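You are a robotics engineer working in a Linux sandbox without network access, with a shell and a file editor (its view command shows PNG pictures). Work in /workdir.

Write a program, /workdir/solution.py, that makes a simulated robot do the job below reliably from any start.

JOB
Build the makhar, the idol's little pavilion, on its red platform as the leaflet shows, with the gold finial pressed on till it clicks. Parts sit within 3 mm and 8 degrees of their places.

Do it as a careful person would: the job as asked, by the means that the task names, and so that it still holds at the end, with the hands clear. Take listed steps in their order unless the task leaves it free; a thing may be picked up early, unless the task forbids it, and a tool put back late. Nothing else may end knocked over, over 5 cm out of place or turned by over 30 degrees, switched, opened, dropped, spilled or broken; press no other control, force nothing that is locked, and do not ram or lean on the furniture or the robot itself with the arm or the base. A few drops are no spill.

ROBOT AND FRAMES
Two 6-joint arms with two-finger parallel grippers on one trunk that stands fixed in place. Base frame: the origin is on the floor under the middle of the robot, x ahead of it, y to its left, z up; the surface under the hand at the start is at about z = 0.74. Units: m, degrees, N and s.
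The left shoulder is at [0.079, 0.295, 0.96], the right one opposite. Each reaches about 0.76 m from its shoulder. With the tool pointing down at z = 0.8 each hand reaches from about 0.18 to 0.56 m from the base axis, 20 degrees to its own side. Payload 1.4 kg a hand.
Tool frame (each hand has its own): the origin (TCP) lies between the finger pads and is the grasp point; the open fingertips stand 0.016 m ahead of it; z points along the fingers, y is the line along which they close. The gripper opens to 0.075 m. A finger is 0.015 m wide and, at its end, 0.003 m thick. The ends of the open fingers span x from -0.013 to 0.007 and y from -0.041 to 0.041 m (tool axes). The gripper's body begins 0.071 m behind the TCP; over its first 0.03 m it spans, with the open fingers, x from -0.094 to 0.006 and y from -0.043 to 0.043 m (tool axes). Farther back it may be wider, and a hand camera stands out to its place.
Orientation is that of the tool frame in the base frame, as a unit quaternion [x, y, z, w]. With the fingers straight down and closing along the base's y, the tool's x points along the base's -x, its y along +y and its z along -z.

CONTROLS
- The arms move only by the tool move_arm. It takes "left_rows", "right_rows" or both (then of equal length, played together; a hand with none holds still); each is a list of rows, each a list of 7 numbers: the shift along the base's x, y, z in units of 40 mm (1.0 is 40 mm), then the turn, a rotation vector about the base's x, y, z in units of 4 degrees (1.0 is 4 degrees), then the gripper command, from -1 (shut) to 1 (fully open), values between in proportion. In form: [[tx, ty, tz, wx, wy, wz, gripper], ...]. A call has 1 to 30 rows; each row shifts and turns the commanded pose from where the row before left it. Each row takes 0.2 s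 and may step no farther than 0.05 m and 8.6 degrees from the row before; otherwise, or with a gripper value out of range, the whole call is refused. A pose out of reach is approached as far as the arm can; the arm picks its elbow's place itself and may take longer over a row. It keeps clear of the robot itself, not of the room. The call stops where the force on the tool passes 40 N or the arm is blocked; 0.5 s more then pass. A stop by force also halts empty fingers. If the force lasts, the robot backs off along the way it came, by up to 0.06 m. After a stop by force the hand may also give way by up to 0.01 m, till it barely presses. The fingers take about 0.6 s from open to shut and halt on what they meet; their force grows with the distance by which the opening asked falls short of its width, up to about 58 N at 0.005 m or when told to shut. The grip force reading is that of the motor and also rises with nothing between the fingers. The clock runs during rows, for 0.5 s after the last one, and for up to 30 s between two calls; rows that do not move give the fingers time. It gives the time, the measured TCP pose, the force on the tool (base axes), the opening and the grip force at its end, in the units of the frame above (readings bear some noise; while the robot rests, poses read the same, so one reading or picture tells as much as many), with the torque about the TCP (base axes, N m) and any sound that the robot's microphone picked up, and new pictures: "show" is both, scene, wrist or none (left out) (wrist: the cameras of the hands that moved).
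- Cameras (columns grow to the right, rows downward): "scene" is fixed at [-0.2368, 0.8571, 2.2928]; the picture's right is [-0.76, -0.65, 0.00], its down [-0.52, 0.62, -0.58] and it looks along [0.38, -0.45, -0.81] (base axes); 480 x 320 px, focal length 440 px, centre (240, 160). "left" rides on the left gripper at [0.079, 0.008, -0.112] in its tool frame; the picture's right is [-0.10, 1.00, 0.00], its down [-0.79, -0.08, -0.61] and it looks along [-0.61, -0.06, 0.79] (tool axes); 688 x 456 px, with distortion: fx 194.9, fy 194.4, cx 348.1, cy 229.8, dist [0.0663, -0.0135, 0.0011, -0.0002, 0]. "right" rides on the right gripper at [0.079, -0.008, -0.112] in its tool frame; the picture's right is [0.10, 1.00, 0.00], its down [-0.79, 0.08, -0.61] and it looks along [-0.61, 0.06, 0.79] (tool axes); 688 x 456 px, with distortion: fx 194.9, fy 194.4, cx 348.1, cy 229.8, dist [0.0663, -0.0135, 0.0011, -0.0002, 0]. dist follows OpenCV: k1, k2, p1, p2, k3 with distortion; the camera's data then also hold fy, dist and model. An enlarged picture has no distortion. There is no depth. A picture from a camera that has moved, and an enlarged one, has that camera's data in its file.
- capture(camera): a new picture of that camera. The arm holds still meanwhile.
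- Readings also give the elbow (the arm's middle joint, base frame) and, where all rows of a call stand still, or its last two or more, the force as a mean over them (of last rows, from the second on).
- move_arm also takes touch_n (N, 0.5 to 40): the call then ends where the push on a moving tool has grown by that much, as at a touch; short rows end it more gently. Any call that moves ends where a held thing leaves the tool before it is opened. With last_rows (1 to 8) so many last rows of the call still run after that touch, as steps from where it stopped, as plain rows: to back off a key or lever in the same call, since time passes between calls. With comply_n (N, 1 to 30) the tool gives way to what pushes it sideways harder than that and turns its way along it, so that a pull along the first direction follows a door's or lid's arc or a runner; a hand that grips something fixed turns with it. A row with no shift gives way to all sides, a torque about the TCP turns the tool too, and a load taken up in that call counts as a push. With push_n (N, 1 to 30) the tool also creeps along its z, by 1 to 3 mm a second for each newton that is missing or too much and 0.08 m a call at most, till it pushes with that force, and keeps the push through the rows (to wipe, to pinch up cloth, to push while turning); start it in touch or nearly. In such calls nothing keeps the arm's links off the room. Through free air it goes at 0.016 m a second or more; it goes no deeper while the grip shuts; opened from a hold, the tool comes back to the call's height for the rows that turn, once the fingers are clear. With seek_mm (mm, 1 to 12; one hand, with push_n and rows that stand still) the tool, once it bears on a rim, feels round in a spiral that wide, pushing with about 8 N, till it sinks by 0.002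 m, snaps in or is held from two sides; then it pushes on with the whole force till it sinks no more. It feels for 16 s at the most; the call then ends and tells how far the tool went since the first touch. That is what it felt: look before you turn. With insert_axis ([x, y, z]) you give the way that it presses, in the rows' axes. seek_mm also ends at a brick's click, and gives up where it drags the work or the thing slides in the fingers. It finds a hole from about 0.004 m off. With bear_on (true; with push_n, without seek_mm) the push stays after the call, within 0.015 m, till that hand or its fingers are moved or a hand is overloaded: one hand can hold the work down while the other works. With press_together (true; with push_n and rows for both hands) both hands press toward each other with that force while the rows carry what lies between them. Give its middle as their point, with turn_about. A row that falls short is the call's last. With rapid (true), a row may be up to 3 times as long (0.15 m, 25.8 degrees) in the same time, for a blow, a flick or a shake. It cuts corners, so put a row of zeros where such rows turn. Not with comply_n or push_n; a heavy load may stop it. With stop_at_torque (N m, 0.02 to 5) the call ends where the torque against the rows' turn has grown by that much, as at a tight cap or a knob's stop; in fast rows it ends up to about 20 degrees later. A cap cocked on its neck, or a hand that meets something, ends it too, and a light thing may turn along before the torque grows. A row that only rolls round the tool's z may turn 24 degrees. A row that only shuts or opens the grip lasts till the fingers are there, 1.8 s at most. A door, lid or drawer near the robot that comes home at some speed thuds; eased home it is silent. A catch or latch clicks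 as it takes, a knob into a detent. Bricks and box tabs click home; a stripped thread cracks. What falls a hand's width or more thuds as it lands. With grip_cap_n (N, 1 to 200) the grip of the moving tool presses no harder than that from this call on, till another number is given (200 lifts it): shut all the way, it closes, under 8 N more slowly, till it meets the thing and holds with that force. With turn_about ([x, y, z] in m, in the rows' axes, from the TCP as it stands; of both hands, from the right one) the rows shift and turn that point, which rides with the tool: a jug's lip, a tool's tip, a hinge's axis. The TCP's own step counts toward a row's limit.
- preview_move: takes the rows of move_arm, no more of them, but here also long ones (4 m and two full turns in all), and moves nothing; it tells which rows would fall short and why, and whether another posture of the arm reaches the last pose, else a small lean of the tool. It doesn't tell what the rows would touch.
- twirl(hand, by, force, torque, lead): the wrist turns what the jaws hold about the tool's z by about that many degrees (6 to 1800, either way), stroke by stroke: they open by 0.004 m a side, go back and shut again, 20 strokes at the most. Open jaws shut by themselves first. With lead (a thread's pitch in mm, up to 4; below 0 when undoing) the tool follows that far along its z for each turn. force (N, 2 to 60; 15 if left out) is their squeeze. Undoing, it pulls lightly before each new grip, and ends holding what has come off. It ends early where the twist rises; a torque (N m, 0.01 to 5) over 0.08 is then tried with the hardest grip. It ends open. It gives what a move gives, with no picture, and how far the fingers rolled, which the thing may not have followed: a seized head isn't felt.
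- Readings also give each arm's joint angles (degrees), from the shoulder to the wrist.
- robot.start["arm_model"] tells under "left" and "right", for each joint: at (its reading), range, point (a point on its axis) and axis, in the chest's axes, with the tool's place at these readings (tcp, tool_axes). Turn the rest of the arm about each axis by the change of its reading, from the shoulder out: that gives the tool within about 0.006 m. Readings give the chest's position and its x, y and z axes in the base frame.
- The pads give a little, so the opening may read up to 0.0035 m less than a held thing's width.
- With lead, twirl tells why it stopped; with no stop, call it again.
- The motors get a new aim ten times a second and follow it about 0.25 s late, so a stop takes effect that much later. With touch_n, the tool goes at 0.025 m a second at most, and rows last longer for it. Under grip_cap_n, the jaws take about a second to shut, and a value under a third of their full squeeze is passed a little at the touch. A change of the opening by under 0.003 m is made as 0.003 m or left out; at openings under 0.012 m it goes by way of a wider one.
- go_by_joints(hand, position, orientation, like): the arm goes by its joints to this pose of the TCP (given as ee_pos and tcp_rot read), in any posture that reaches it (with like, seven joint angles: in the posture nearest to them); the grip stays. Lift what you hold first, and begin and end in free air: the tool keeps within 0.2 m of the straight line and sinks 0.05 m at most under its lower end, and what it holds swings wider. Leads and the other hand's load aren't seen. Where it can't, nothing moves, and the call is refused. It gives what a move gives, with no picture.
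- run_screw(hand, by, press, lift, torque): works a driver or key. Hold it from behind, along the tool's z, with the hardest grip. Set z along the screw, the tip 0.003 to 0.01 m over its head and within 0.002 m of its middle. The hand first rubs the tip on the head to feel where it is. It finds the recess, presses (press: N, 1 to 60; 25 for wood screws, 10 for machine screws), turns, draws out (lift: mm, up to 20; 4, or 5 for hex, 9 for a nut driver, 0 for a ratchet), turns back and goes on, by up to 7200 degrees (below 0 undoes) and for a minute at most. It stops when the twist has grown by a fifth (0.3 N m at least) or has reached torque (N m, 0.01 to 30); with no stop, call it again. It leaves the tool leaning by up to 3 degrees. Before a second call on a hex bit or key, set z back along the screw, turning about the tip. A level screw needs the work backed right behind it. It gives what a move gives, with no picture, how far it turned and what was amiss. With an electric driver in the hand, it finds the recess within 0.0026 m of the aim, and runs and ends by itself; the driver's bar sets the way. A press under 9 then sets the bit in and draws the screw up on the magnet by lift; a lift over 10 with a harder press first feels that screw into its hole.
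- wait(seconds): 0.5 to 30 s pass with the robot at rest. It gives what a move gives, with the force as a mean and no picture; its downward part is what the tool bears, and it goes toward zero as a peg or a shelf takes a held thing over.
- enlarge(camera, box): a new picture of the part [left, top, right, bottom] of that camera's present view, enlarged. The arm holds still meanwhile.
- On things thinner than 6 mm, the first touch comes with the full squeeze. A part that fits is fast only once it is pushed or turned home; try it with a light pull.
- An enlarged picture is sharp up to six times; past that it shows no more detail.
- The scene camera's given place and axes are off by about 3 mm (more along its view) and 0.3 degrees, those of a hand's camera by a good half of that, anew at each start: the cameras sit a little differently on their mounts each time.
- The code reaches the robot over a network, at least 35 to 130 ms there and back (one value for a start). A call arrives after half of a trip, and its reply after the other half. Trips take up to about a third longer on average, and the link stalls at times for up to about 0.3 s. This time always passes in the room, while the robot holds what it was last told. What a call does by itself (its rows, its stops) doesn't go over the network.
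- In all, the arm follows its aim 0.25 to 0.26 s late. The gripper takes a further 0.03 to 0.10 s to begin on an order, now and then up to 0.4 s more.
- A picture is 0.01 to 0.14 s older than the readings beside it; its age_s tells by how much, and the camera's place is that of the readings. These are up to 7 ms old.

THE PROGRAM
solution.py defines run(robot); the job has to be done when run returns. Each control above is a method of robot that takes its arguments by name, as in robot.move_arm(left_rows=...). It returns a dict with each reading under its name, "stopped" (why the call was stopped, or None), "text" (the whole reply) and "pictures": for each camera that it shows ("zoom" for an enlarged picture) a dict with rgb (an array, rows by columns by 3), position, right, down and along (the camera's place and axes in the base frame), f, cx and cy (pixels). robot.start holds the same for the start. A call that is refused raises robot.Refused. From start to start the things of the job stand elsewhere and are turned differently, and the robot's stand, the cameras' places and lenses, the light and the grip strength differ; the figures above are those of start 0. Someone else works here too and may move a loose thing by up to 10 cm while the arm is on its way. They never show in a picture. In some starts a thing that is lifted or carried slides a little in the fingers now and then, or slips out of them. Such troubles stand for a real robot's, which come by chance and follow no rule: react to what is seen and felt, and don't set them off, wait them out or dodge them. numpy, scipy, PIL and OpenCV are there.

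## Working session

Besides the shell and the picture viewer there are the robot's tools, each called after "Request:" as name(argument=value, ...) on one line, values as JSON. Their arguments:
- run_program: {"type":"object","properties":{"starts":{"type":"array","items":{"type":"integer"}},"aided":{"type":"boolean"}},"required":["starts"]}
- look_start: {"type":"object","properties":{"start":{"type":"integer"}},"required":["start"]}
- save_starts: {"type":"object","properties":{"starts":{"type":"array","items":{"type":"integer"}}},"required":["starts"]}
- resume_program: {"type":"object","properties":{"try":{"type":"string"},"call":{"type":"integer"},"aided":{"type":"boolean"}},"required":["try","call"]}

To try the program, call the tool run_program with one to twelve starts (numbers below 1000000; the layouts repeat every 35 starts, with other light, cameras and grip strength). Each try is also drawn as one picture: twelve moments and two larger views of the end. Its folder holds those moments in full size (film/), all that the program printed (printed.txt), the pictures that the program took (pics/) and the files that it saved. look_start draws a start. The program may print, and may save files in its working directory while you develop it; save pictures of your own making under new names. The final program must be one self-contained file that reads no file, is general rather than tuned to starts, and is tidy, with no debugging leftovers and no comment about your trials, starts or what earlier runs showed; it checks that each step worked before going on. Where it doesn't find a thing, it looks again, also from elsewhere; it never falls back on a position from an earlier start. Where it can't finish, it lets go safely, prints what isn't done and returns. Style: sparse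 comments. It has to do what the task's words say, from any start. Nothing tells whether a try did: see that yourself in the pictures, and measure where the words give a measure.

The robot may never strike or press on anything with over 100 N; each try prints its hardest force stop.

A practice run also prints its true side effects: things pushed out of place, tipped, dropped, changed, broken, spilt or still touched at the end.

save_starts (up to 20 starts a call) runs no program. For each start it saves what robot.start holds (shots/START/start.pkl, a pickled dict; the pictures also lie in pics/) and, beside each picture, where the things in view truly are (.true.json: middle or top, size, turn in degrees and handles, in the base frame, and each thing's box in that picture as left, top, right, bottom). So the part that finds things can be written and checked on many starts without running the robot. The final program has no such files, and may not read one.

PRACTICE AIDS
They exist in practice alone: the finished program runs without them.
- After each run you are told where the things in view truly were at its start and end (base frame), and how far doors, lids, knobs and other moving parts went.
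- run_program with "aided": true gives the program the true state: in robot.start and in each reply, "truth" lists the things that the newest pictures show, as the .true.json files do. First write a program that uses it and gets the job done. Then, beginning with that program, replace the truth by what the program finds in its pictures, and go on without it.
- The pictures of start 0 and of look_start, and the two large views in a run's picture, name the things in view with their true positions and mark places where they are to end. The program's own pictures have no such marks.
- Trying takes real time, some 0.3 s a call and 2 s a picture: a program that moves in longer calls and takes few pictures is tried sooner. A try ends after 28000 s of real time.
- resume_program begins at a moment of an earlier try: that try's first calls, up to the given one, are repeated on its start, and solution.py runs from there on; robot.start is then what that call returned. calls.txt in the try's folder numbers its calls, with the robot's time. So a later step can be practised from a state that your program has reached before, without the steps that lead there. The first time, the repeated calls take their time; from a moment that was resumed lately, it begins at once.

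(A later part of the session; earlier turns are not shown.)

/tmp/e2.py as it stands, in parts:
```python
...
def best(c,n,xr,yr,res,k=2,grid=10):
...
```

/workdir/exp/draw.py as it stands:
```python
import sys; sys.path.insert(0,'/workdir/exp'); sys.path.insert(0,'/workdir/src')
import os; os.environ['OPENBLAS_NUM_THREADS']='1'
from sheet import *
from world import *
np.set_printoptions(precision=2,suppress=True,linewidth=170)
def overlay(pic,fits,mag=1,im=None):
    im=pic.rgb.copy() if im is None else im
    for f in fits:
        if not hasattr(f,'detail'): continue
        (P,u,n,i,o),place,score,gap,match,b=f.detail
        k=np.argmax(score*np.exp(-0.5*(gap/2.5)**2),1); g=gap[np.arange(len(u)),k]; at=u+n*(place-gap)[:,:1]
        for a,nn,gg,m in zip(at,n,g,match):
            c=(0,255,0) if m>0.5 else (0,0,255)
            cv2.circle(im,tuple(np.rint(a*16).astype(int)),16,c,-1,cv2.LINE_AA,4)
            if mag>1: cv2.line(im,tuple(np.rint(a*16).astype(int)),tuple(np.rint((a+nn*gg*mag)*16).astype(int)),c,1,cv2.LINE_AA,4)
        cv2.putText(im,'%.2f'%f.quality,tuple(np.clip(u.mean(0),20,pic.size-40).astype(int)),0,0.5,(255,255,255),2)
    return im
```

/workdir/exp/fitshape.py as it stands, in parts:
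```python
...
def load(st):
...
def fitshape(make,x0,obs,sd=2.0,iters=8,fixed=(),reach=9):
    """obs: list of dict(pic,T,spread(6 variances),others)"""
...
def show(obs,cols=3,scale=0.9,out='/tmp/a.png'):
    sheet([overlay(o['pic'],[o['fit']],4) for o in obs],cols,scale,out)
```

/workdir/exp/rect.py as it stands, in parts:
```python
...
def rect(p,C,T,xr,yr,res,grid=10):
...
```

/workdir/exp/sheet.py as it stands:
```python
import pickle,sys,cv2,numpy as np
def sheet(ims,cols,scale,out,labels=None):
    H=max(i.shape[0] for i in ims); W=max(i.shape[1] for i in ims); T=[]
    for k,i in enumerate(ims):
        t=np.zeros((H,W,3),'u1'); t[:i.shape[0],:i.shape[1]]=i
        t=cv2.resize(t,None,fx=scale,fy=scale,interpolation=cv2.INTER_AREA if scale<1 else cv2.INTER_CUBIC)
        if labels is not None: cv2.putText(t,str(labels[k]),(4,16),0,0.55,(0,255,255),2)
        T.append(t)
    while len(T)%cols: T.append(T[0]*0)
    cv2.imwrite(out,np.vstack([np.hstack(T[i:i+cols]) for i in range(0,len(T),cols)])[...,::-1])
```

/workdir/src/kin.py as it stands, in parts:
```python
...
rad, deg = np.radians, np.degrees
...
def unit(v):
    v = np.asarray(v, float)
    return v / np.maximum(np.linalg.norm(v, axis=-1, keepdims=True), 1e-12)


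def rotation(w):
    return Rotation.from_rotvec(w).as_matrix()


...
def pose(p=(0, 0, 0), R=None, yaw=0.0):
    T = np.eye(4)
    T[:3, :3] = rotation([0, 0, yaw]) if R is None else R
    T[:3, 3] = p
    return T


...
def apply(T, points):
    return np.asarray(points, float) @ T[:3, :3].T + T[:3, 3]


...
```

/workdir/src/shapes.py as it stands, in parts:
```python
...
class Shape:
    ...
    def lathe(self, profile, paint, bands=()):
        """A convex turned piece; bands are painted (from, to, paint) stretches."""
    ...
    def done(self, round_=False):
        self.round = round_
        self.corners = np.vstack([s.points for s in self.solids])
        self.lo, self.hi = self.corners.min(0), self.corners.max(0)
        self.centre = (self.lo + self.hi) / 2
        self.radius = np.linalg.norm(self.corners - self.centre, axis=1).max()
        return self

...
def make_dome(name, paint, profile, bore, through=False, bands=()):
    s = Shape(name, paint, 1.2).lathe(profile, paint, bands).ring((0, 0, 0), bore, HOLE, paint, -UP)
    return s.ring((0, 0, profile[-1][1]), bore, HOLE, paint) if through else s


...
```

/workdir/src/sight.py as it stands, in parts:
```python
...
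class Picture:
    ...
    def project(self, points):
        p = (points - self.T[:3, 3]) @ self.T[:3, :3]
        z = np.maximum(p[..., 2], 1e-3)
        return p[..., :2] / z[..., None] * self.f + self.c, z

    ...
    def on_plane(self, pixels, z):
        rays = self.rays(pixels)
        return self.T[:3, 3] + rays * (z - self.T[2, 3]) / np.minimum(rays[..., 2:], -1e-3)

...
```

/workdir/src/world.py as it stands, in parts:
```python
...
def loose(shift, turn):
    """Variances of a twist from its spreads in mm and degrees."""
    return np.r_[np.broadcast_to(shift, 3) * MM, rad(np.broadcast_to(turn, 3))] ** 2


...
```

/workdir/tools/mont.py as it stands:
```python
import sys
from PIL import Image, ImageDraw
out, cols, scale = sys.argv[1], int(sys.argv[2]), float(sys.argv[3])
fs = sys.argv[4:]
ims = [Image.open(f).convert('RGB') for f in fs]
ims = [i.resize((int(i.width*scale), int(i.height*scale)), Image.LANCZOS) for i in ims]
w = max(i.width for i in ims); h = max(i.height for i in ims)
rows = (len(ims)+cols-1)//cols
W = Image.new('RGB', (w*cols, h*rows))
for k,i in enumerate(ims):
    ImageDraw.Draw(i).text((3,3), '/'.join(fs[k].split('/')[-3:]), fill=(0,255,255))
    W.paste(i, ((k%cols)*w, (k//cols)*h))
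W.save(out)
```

```bash
cd /workdir && cat runs/011_start8/out.txt runs/011_start13/out.txt; python3 - <<'E'
import sys; sys.path.insert(0,'/workdir/exp')
from sheet import *
S=pickle.load(open('/workdir/runs/011_start13/shots.pkl','rb'))
idx=[i for i,s in enumerate(S) if s['tag'] in('held','under')]
sheet([S[i]['pic']['rgb'][::-1,::-1] for i in idx],3,0.7,'/tmp/a.png',idx)
E
```

```text
up0 4.6 [ 0.8 -1.5 13.1] [-0.   -1.47 -0.32  0.45 -0.58  0.7 ]
down0 5.6 [ -3.9  -0.8 -10.7] [-0.13  0.52  1.5  -1.32 -0.47  0.65]
up1 6.8 [ 2.1 -2.1 12.8] [-0.03 -1.26 -0.54  0.31 -0.53  0.58]
down1 8.0 [ 0.2 -1.6 -8.4] [-0.04  0.96  0.37 -1.02 -0.55  0.62]
up2 9.3 [ 1.1 -1.8 11.7] [-0.07 -1.31 -0.25  0.23 -0.41  0.55]
down2 10.7 [ -2.   -0.8 -10.4] [-0.05  0.88  0.85 -1.04 -0.48  0.61]
up4 12.5 [ 1.1 -2.  12.9] [-0.04 -1.18 -0.79  0.84 -0.57  0.55]
down4 14.3 [-1.6 -0.5 -8.9] [-0.01  0.76  0.73 -0.91 -0.46  0.54]
up8 16.9 [ 2.1 -1.7 12.8] [ 0.03 -1.08 -0.89  0.73 -0.56  0.5 ]
down8 19.5 [-1.9 -0.7 -9.3] [-0.04  0.82  0.69 -0.83 -0.46  0.51]
up16 23.7 [ 1.6 -1.6 11.5] [-0.03 -1.21 -0.36  0.23 -0.4   0.48]
down16 27.9 [ -2.2  -0.8 -11.5] [-0.06  0.91  1.07 -1.3  -0.45  0.49]
upd10 28.9 [-0.4 -1.5 -1.2] [-0.06  0.25 -0.17  0.12 -0.5   0.5 ]
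downd10 29.9 [-2.2 -0.4 -9.6] [-0.02  0.67  1.03 -1.13 -0.45  0.53]
upd10 30.9 [-0.5 -1.3  0.4] [-0.04  0.02 -0.16  0.22 -0.49  0.51]
downd10 31.9 [-2.1 -0.9 -9. ] [-0.08  0.69  0.86 -0.98 -0.42  0.48]
upd20 32.9 [ 1.2 -1.5  6.3] [ 0.01 -0.54 -0.41  0.3  -0.51  0.48]
downd20 33.9 [-2.6 -0.3 -8.7] [-0.02  0.53  1.05 -1.   -0.45  0.53]
upd20 34.9 [ 1.1 -2.   7.7] [-0.06 -0.62 -0.62  0.59 -0.48  0.42]
downd20 35.9 [-2.  -0.4 -8.2] [-0.02  0.53  0.95 -1.03 -0.41  0.43]
upd30 36.9 [ 1.6 -1.2 11.6] [ 0.07 -1.23 -0.38  0.36 -0.55  0.43]
downd30 37.9 [-1.6 -0.7 -7.8] [-0.04  0.61  0.74 -0.89 -0.4   0.41]
upd30 38.9 [ 1.1 -1.2  9.9] [ 0.06 -1.13 -0.19  0.2  -0.55  0.4 ]
downd30 39.9 [-1.7 -0.9 -8.8] [-0.03  0.55  1.12 -1.37 -0.53  0.52]
upd60 40.8 [ 0.3 -1.4  9.7] [-0.09 -1.1  -0.2   0.21 -0.26  0.33]
downd60 41.8 [-3.4 -0.9 -9.5] [-0.12  0.56  1.14 -0.99 -0.38  0.31]
upd60 42.8 [ 0.8 -1.9 10.7] [-0.05 -1.13 -0.31  0.2  -0.49  0.33]
downd60 43.8 [ -3.8  -0.9 -11.3] [-0.13  0.68  1.34 -1.2  -0.39  0.3 ]
tiny 46.0 [ -2.8  -0.7 -10.6] [-0.08  0.64  1.33 -1.4  -0.39  0.37]
tiny 48.2 [-2.5 -0.7 -9.6] [-0.07  0.55  1.26 -1.36 -0.38  0.38]
tiny 50.4 [-1.6 -0.6 -8.7] [-0.03  0.58  1.04 -1.28 -0.35  0.31]
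tiny 52.6 [-0.9 -0.9 -8. ] [-0.04  0.7   0.68 -1.04 -0.35  0.3 ]
tiny 54.8 [-1.  -1.2 -8.2] [-0.08  0.72  0.7  -1.07 -0.36  0.37]
tiny 57.0 [-1.2 -0.8 -7.1] [-0.05  0.49  0.84 -1.1  -0.33  0.3 ]
railing 0.0051 55.7
  back [-0.23 -0.18 -0.35]
beam 0.0211 55.8
  back [ 0.62  0.38 -0.15]
seat 0.0515 56.2
  back [ 0.35 -0.38 -0.66]
orange dome 0.0564 55.9
  back [-0.57  0.59 -0.47]
corner dome 0.0224 56.6
  back [-0.74  0.58  0.26]
```

View /tmp/a.png

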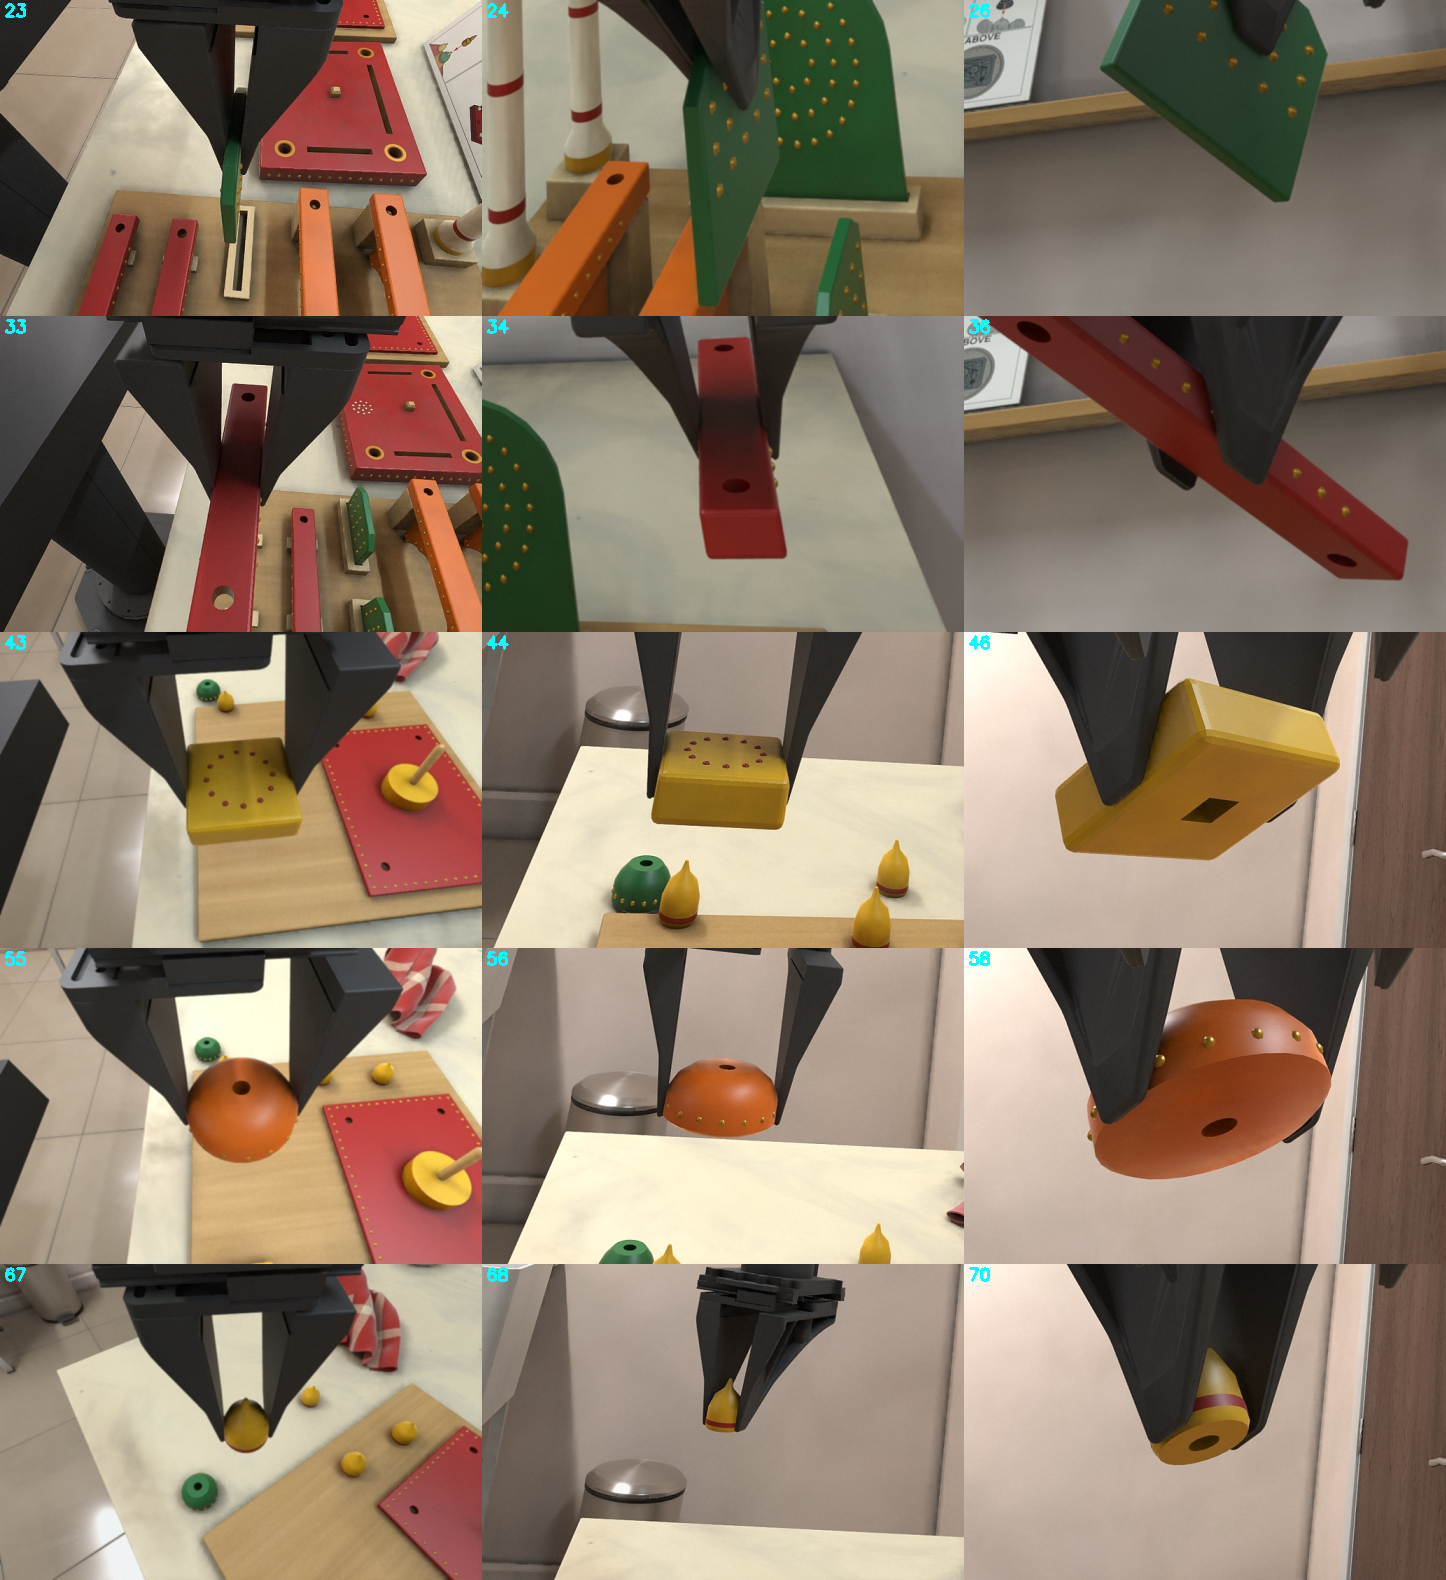

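```bash
cd /workdir
cat > exp/m1.py <<'E'
from fitshape import *
from rect import rect
V=load(13)
S=pickle.load(open('/workdir/runs/011_start13/shots.pkl','rb'))
ims=[]
def wire(pic,things):
    im=cv2.resize(pic.rgb,None,fx=1.4,fy=1.4,interpolation=cv2.INTER_CUBIC)
    for sh,T in things:
        for so in sh.solids:
            u,z=pic.project(apply(T,so.points))
            if z.min()>0.02: cv2.polylines(im,[cv2.convexHull(np.rint((u+.5)*1.4*16).astype('i4'))],True,(0,0,255),1,cv2.LINE_AA,4)
    return im[::-1,::-1]
for i in(20,21,30,31):
    s=S[i]; pic=Picture(s['pic']); pic.T=s['T']; ims.append(wire(pic,[(SHAPES[n],T) for n,T in s['bodies'] if n=='rack']))
sheet(ims,2,1,'/tmp/a.png')
def ob(i,name):
    s=S[i]; pic=Picture(s['pic']); pic.T=s['T']; T=[T for n,T in s['bodies'] if n==name][-1]
    oth=[]
    for Th,w in s['hands'].values(): oth+=[(PALM,Th)]+[(FINGERS[k],Th@pose([0,k*w/2,0])) for k in(-1,1)]
    return dict(pic=pic,T=T,spread=loose(0.5,3),others=oth)
obs=[ob(i,'orange dome') for i in range(53,60)]
mk=lambda x:make_dome('o',ORANGE,[(x[0],0),(x[1],x[2]),(x[3],x[4]),(x[5],x[6])],x[7],True).done(True)
fitshape(mk,[28,28,12,24.3,19.3,17,24,4.6],obs,1.5,14,reach=14); allo=[obs[2],obs[3],obs[5]]
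obs=[ob(i,'corner dome') for i in range(65,72)]
mk=lambda x:make_dome('c',YELLOW,[(x[0],0),(x[1],x[2]),(12,x[3]),(x[4],x[5]),(x[6],x[7])],x[11],False,[(x[9],x[10],RED)]).lathe([(x[6],x[7]),(x[8],32)],YELLOW).done(True)
fitshape(mk,[11,11.9,3,13,9,21,3,26,0.9,3,6,4],obs,1.,14,reach=12); allo+=[obs[2],obs[3],obs[5]]
show(allo,3,0.7,'/tmp/b.png')
E
cd exp && python3 m1.py
```

```text
q [0.62 0.81 0.89] 
 x [27.59 28.84 11.75 24.2  19.56 12.58 23.22  4.35] 
 sd [0.09 0.08 0.25 0.21 0.23 0.78 0.16 0.08]
q [0.28 0.88 0.96] 
 x [10.9  12.12  3.04 12.78  8.93 21.05  3.01 26.23  1.15  3.04  5.99  3.77] 
 sd [0.18 0.16 0.38 0.49 0.29 0.5  0.41 0.48 0.31 0.16 0.16 0.14]
```

View /tmp/a.png

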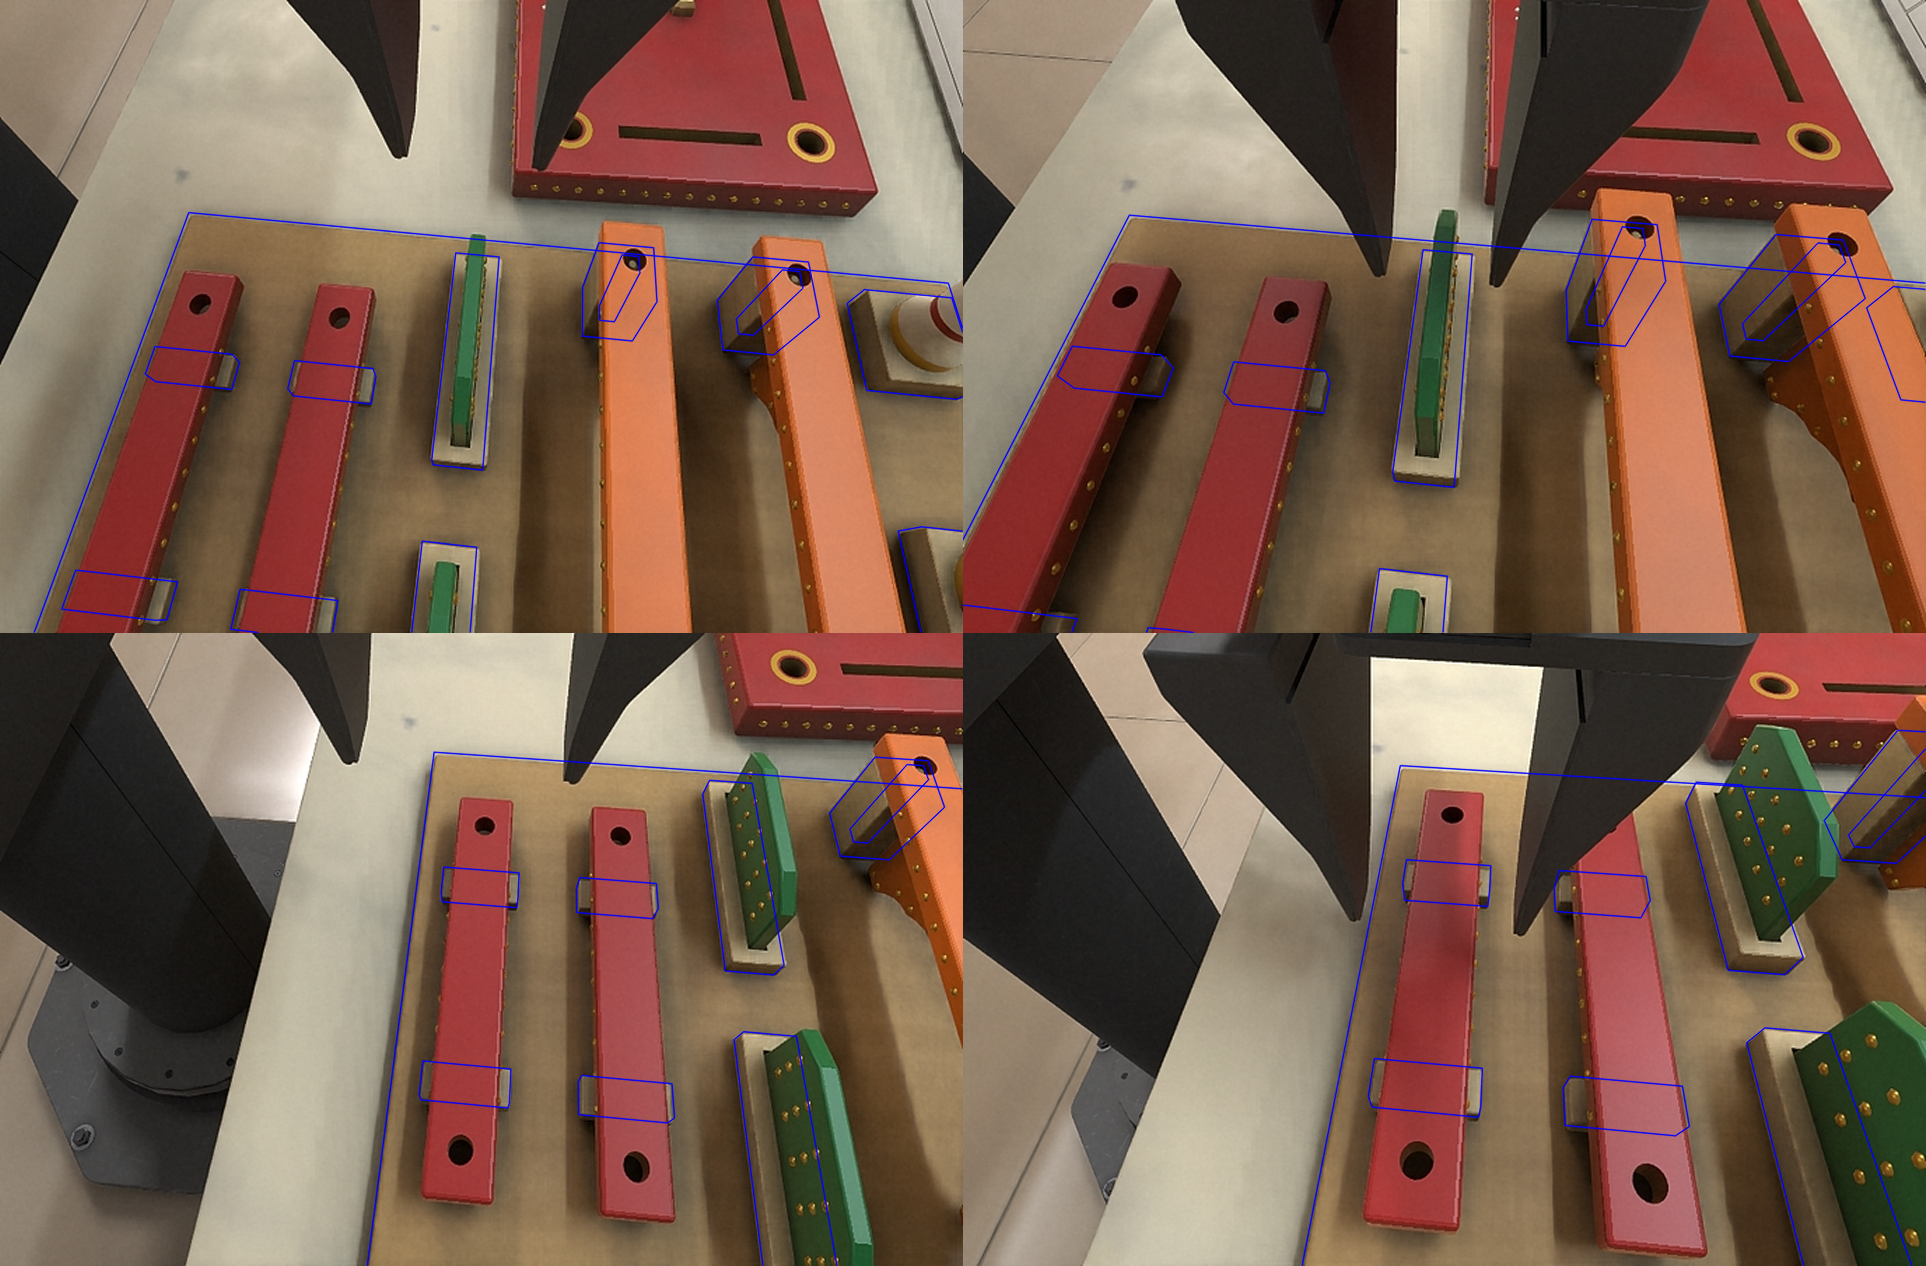

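View /tmp/b.png

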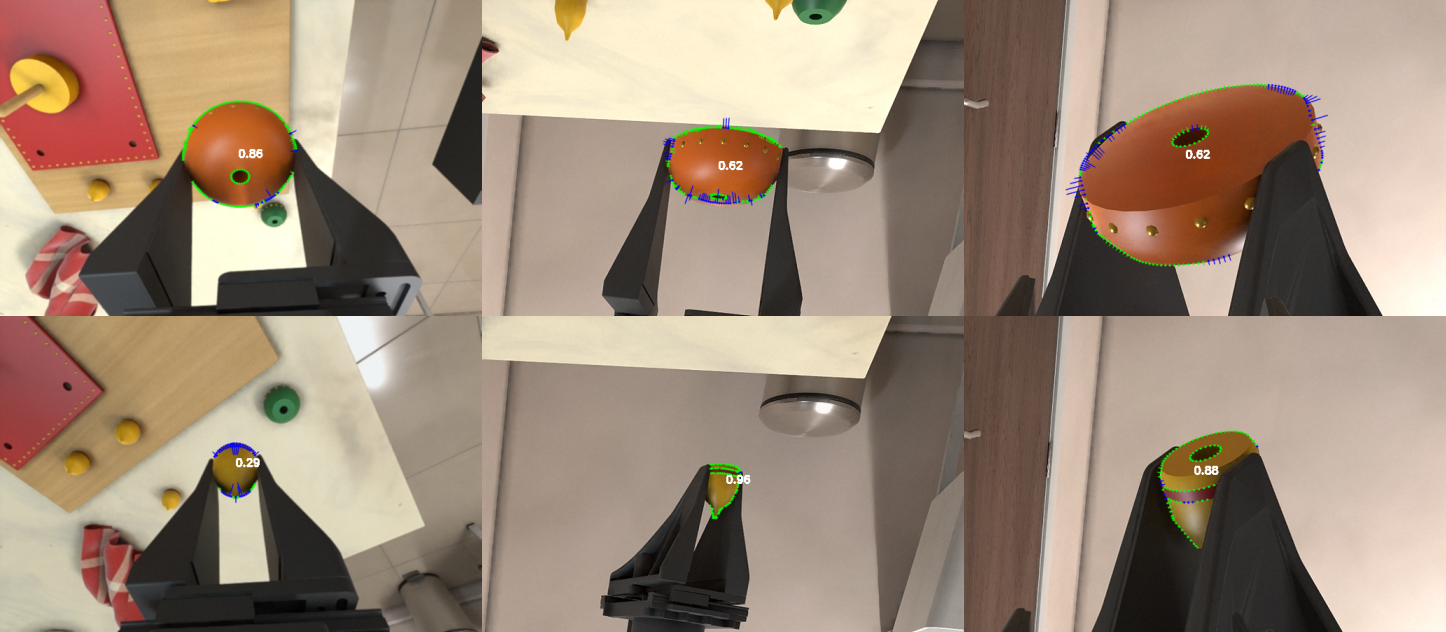

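```bash
cd /workdir && python3 - <<'E'
s=open('exp/m1.py').read()
s=s[:s.index("obs=[ob(i,'orange dome')")].replace("sheet(ims,2,1,'/tmp/a.png')","").replace("loose(0.5,3)","loose(2.5,3)")+'''
def ob2(i,px,z0,zc):
    v=V[210+i]; pic=v['pic']; p=pic.on_plane(np.array(px)/0.7,z0+zc); p[2]=z0
    return dict(pic=pic,T=pose(p),spread=loose([5,5,0.5],[0.3,0.3,0.01]),others=v['screens'])
obs=[ob(i,'orange dome') for i in range(54,60)]+[ob2(4,(1672-1446,137),0.752,0.012),ob2(5,(263,470-316),0.752,0.012)]
mk=lambda x:make_dome('o',ORANGE,[(x[0],0),(x[1],x[2]),(x[1],x[3]),(x[4],x[5]),(x[6],x[7]),(x[8],x[9])],x[10],True).done(True)
fitshape(mk,[28,29,4,12,25.3,19,18,24,10,25.5,4.6],obs,1.5,14,reach=14,fixed=[1]); allo=[obs[2],obs[4],obs[6]]
print([o['fit'].T[:3,3]*1000 for o in obs[-2:]])
obs=[ob2(3,(1216-964,152),0.74,0.010)]
for i in(43,45,55,57,65,66,67):
    o=ob(i,'seat'); o['T']=obs[0]['T']; o['spread']=obs[0]['spread']; obs.append(o)
mk=lambda x:make_dome('g',GREEN,[(x[0],0),(x[1],x[2]),(x[1],x[3]),(x[4],x[5]),(x[6],x[7])],x[8],True).done(True)
fitshape(mk,[19,20,3,10,17.5,16,12,21,4.6],obs,1.5,14,reach=10); allo+=[obs[0],obs[2],obs[-1]]
print([o['fit'].T[:3,3]*1000 for o in obs])
show(allo,3,0.7,'/tmp/b.png')
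ims=[]
for st in(13,19,8):
    V=load(st); best=[]
    for v in V.values():
        R=[T for n,T in v['bodies'] if n=='rack'][0]; T=R@pose([0.19,0.285,0])
        u,z=v['pic'].project(apply(T,[[0,-.2,0],[0,.2,0],[.15,.2,.15],[.15,-.2,.15]]))
        best.append((-np.maximum(0,np.maximum(-u,u-v['pic'].size)).sum(),v['i'],T))
    best.sort(key=lambda t:-t[0])
    for _,i,T in best[:1]:
        pic=V[i]['pic']; ims.append(rect(dict(rgb=pic.rgb,f=pic.f,cx=pic.c[0],cy=pic.c[1]),pic.T,T@pose(yaw=-np.pi/2),(-300,300),(-100,300),1,50))
sheet(ims,3,1,'/tmp/a.png')
'''
open('exp/m2.py','w').write(s)
E
cd exp && python3 m2.py
```

```text
q [0.63 0.88 0.93] 
 x [26.23 29.    1.99 11.84 24.97 18.88 17.69 23.78 10.   23.94  4.33] 
 sd [0.17 0.   0.12 0.21 0.2  0.23 0.36 0.22 1.5  0.12 0.07]
[array([364.08, 326.69, 751.53]), array([363.15, 327.35, 751.69])]
q [0.73 0.79 0.92] 
 x [18.92 19.07  2.98 10.04 16.64 14.98 11.46 20.4   4.28] 
 sd [0.14 0.11 1.47 0.39 0.4  0.54 0.17 0.15 0.12]
[array([332.55, 539.82, 740.88]), array([327.9 , 546.15, 740.03]), array([328.37, 540.02, 740.07]), array([328.05, 538.3 , 739.94]), array([327.71, 545.41, 740.3 ]), array([328.39, 536.83, 739.94]), array([328.64, 537.12, 740.23]), array([328.05, 536.84, 739.85])]
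```

View /tmp/a.png

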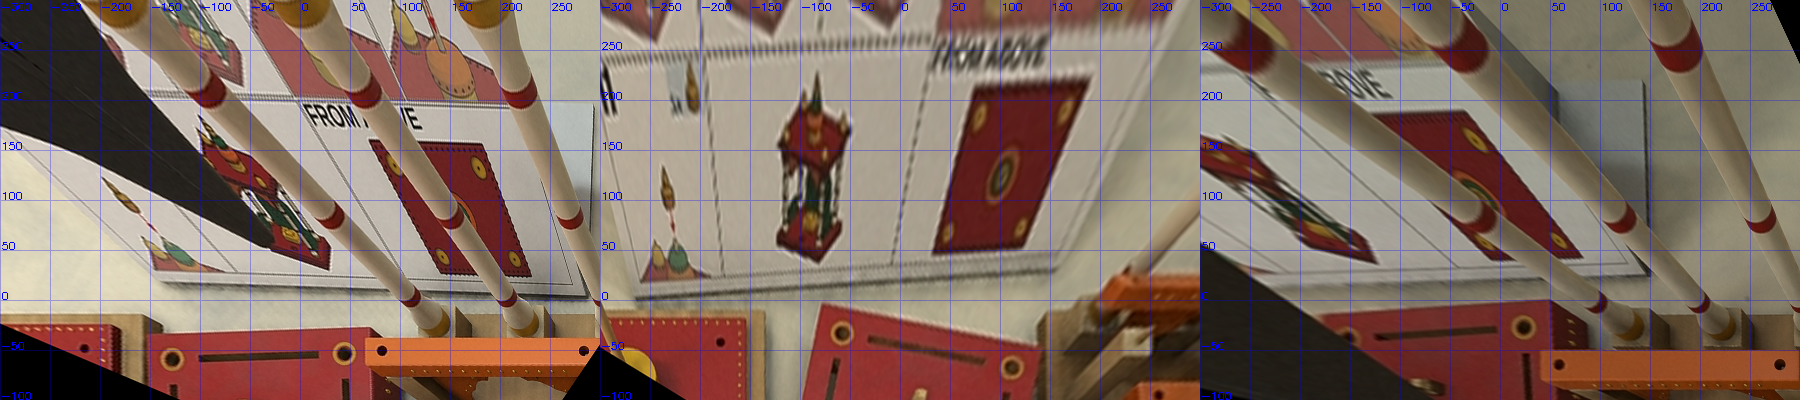

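View /tmp/b.png

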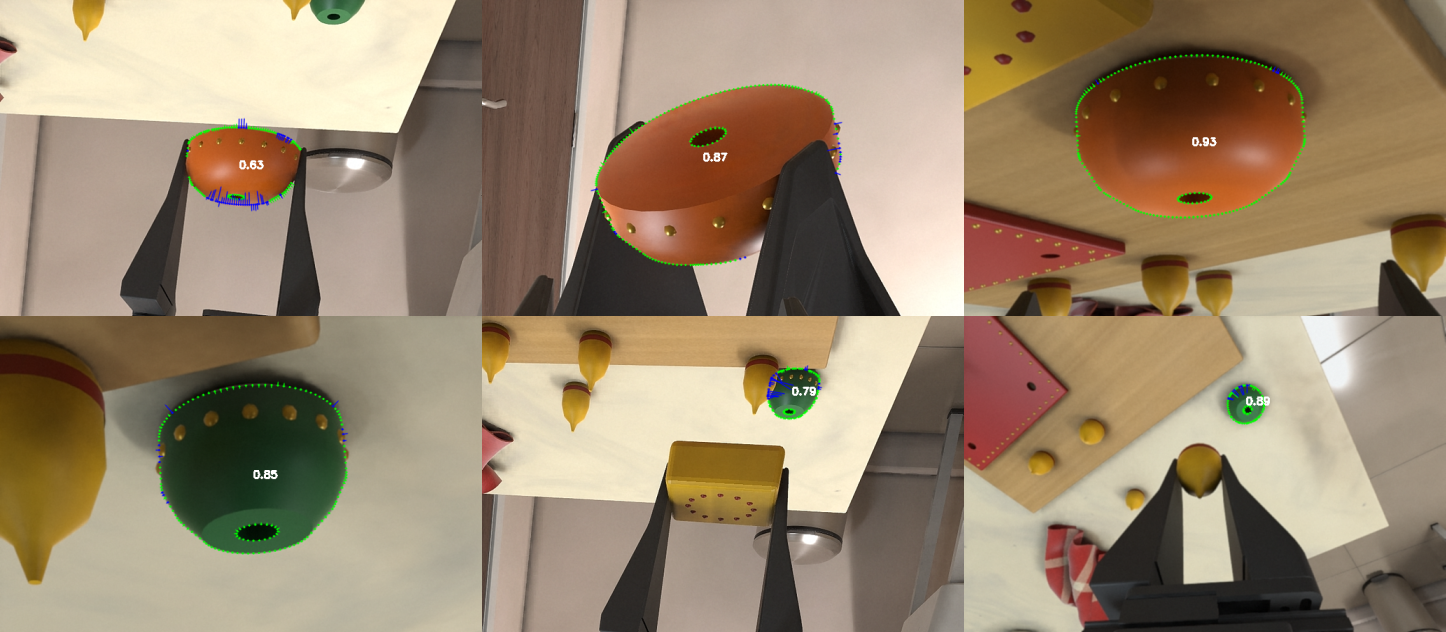

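```bash
cd /workdir && cat > exp/m3.py <<'E'
from fitshape import *
from rect import rect
V=load(13)
for name,sh,p in(('orange',make_dome('o',ORANGE,[(29,0),(29,10),(25,17),(17.7,22)],4.35,True).done(True),[.3635,.327,.752]),('green',make_dome('g',GREEN,[(19,0),(19,8),(16.6,13),(11.5,18.4)],4.3,True).done(True),[.33,.539,.74])):
    R=[]
    for v in V.values():
        f=v['pic'].fit(sh,pose(p),np.diag(loose(4,0.2)),v['screens'])
        if f.quality>0.78 and f.count>60: e=v['T'][:3,3]; c=f.T[:3,3]; R.append((e,unit(c-e),np.linalg.norm(c-e),f.detail[5]))
    A=sum(np.eye(3)-np.outer(d,d) for e,d,_,_ in R); X=np.linalg.solve(A,sum((np.eye(3)-np.outer(d,d))@e for e,d,_,_ in R))
    print(name,len(R),X*1000,'scale',np.array([np.linalg.norm(X-e)/l for e,d,l,_ in R]).round(3)*100,'res',np.array([np.linalg.norm(np.cross(X-e,d))*1000 for e,d,l,_ in R]))
E
cd exp && python3 m3.py; cd ..; python3 tools/mont.py /tmp/a.png 2 1.3 runs/002_start10/pics/001_zoom.png shots/3/pics/000_scene.png; python3 - <<'E'
import sys; sys.path.insert(0,'/workdir/exp')
from sheet import *
ims=[]
for st in(13,19,8):
    S=pickle.load(open(f'/workdir/runs/007_start{st}/shots.pkl','rb'))
    ims+=[s['pic']['rgb'] for s in S if s['tag']=='leaflet']
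sheet(ims,3,1,'/tmp/a.png')
E
```

```text
orange 28 [363.11 325.95 753.47] scale [ 99.8 100.1 100.   99.9 100.1 100.1  99.8  99.9  99.7  99.8 100.2  99.9  99.9  99.9  99.8 100.   99.9 100.   99.5 100.1 100.  100.   99.7  99.8 100.7  99.6 100.7 100.6] res [0.54 0.24 0.12 0.18 0.17 0.26 0.66 0.36 0.49 0.33 0.34 0.17 1.04 0.12 0.34 0.24 0.53 0.42 0.66 0.52 0.38 0.64 0.69 1.14 5.18 0.55 0.82 0.78]Traceback (most recent call last):
    m, n = a.shape[-2:]
    ^^^^
ValueError: not enough values to unpack (expected 2, got 0)

During handling of the above exception, another exception occurred:

Traceback (most recent call last):
  File "/workdir/exp/m3.py", line 9, in <module>
    A=sum(np.eye(3)-np.outer(d,d) for e,d,_,_ in R); X=np.linalg.solve(A,sum((np.eye(3)-np.outer(d,d))@e for e,d,_,_ in R))
                                                       ~~~~~~~~~~~~~~~^^^^^^^^^^^^^^^^^^^^^^^^^^^^^^^^^^^^^^^^^^^^^^^^^^^^^
numpy.linalg.LinAlgError: 0-dimensional array given. Array must be at least two-dimensional
```

View /tmp/a.png

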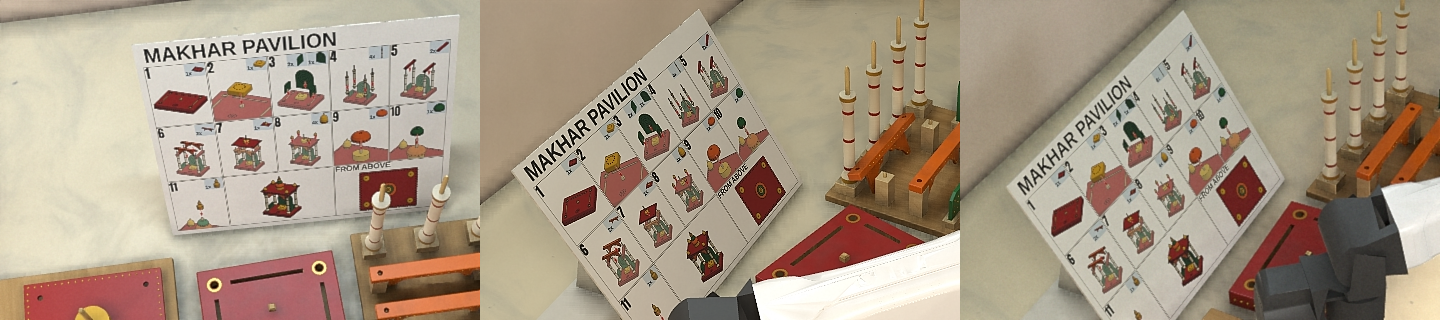

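```bash
cd /workdir/exp && python3 - <<'E'
from draw import *
from rect import rect
from scipy.optimize import least_squares
S=pickle.load(open('/workdir/runs/007_start13/shots.pkl','rb')); pic=Picture([s['pic'] for s in S if s['tag']=='leaflet'][0])
px=np.array([[133,45],[459,14],[170,232],[441,209]])
def T(x): return pose([x[0],x[1],0.742],rotation([0,0,x[2]])@rotation([x[3],0,0]))
r=least_squares(lambda x:((pic.project(apply(T(x),[[-x[4],x[5],0],[x[4],x[5],0],[-x[4],0,0],[x[4],0,0]]))[0]-px)*[[1],[1],[1],[.5]]).ravel(),[.67,0,-1.57,1.,.21,.29]); print(r.x,deg(r.x[2:4]),r.x[4:]*1000,r.fun)
sheet([rect(dict(rgb=pic.rgb,f=pic.f,cx=pic.c[0],cy=pic.c[1]),pic.T,T(r.x),(-230,230),(-20,320),0.45,20)],1,1,'/tmp/a.png')
E
```

```text
[ 0.68 -0.02 -1.61  1.04  0.21  0.3 ] [-92.13  59.47] [210.12 295.6 ] [-1.37 -1.19 -0.73  1.41  1.55  0.32  1.92 -1.15]
```

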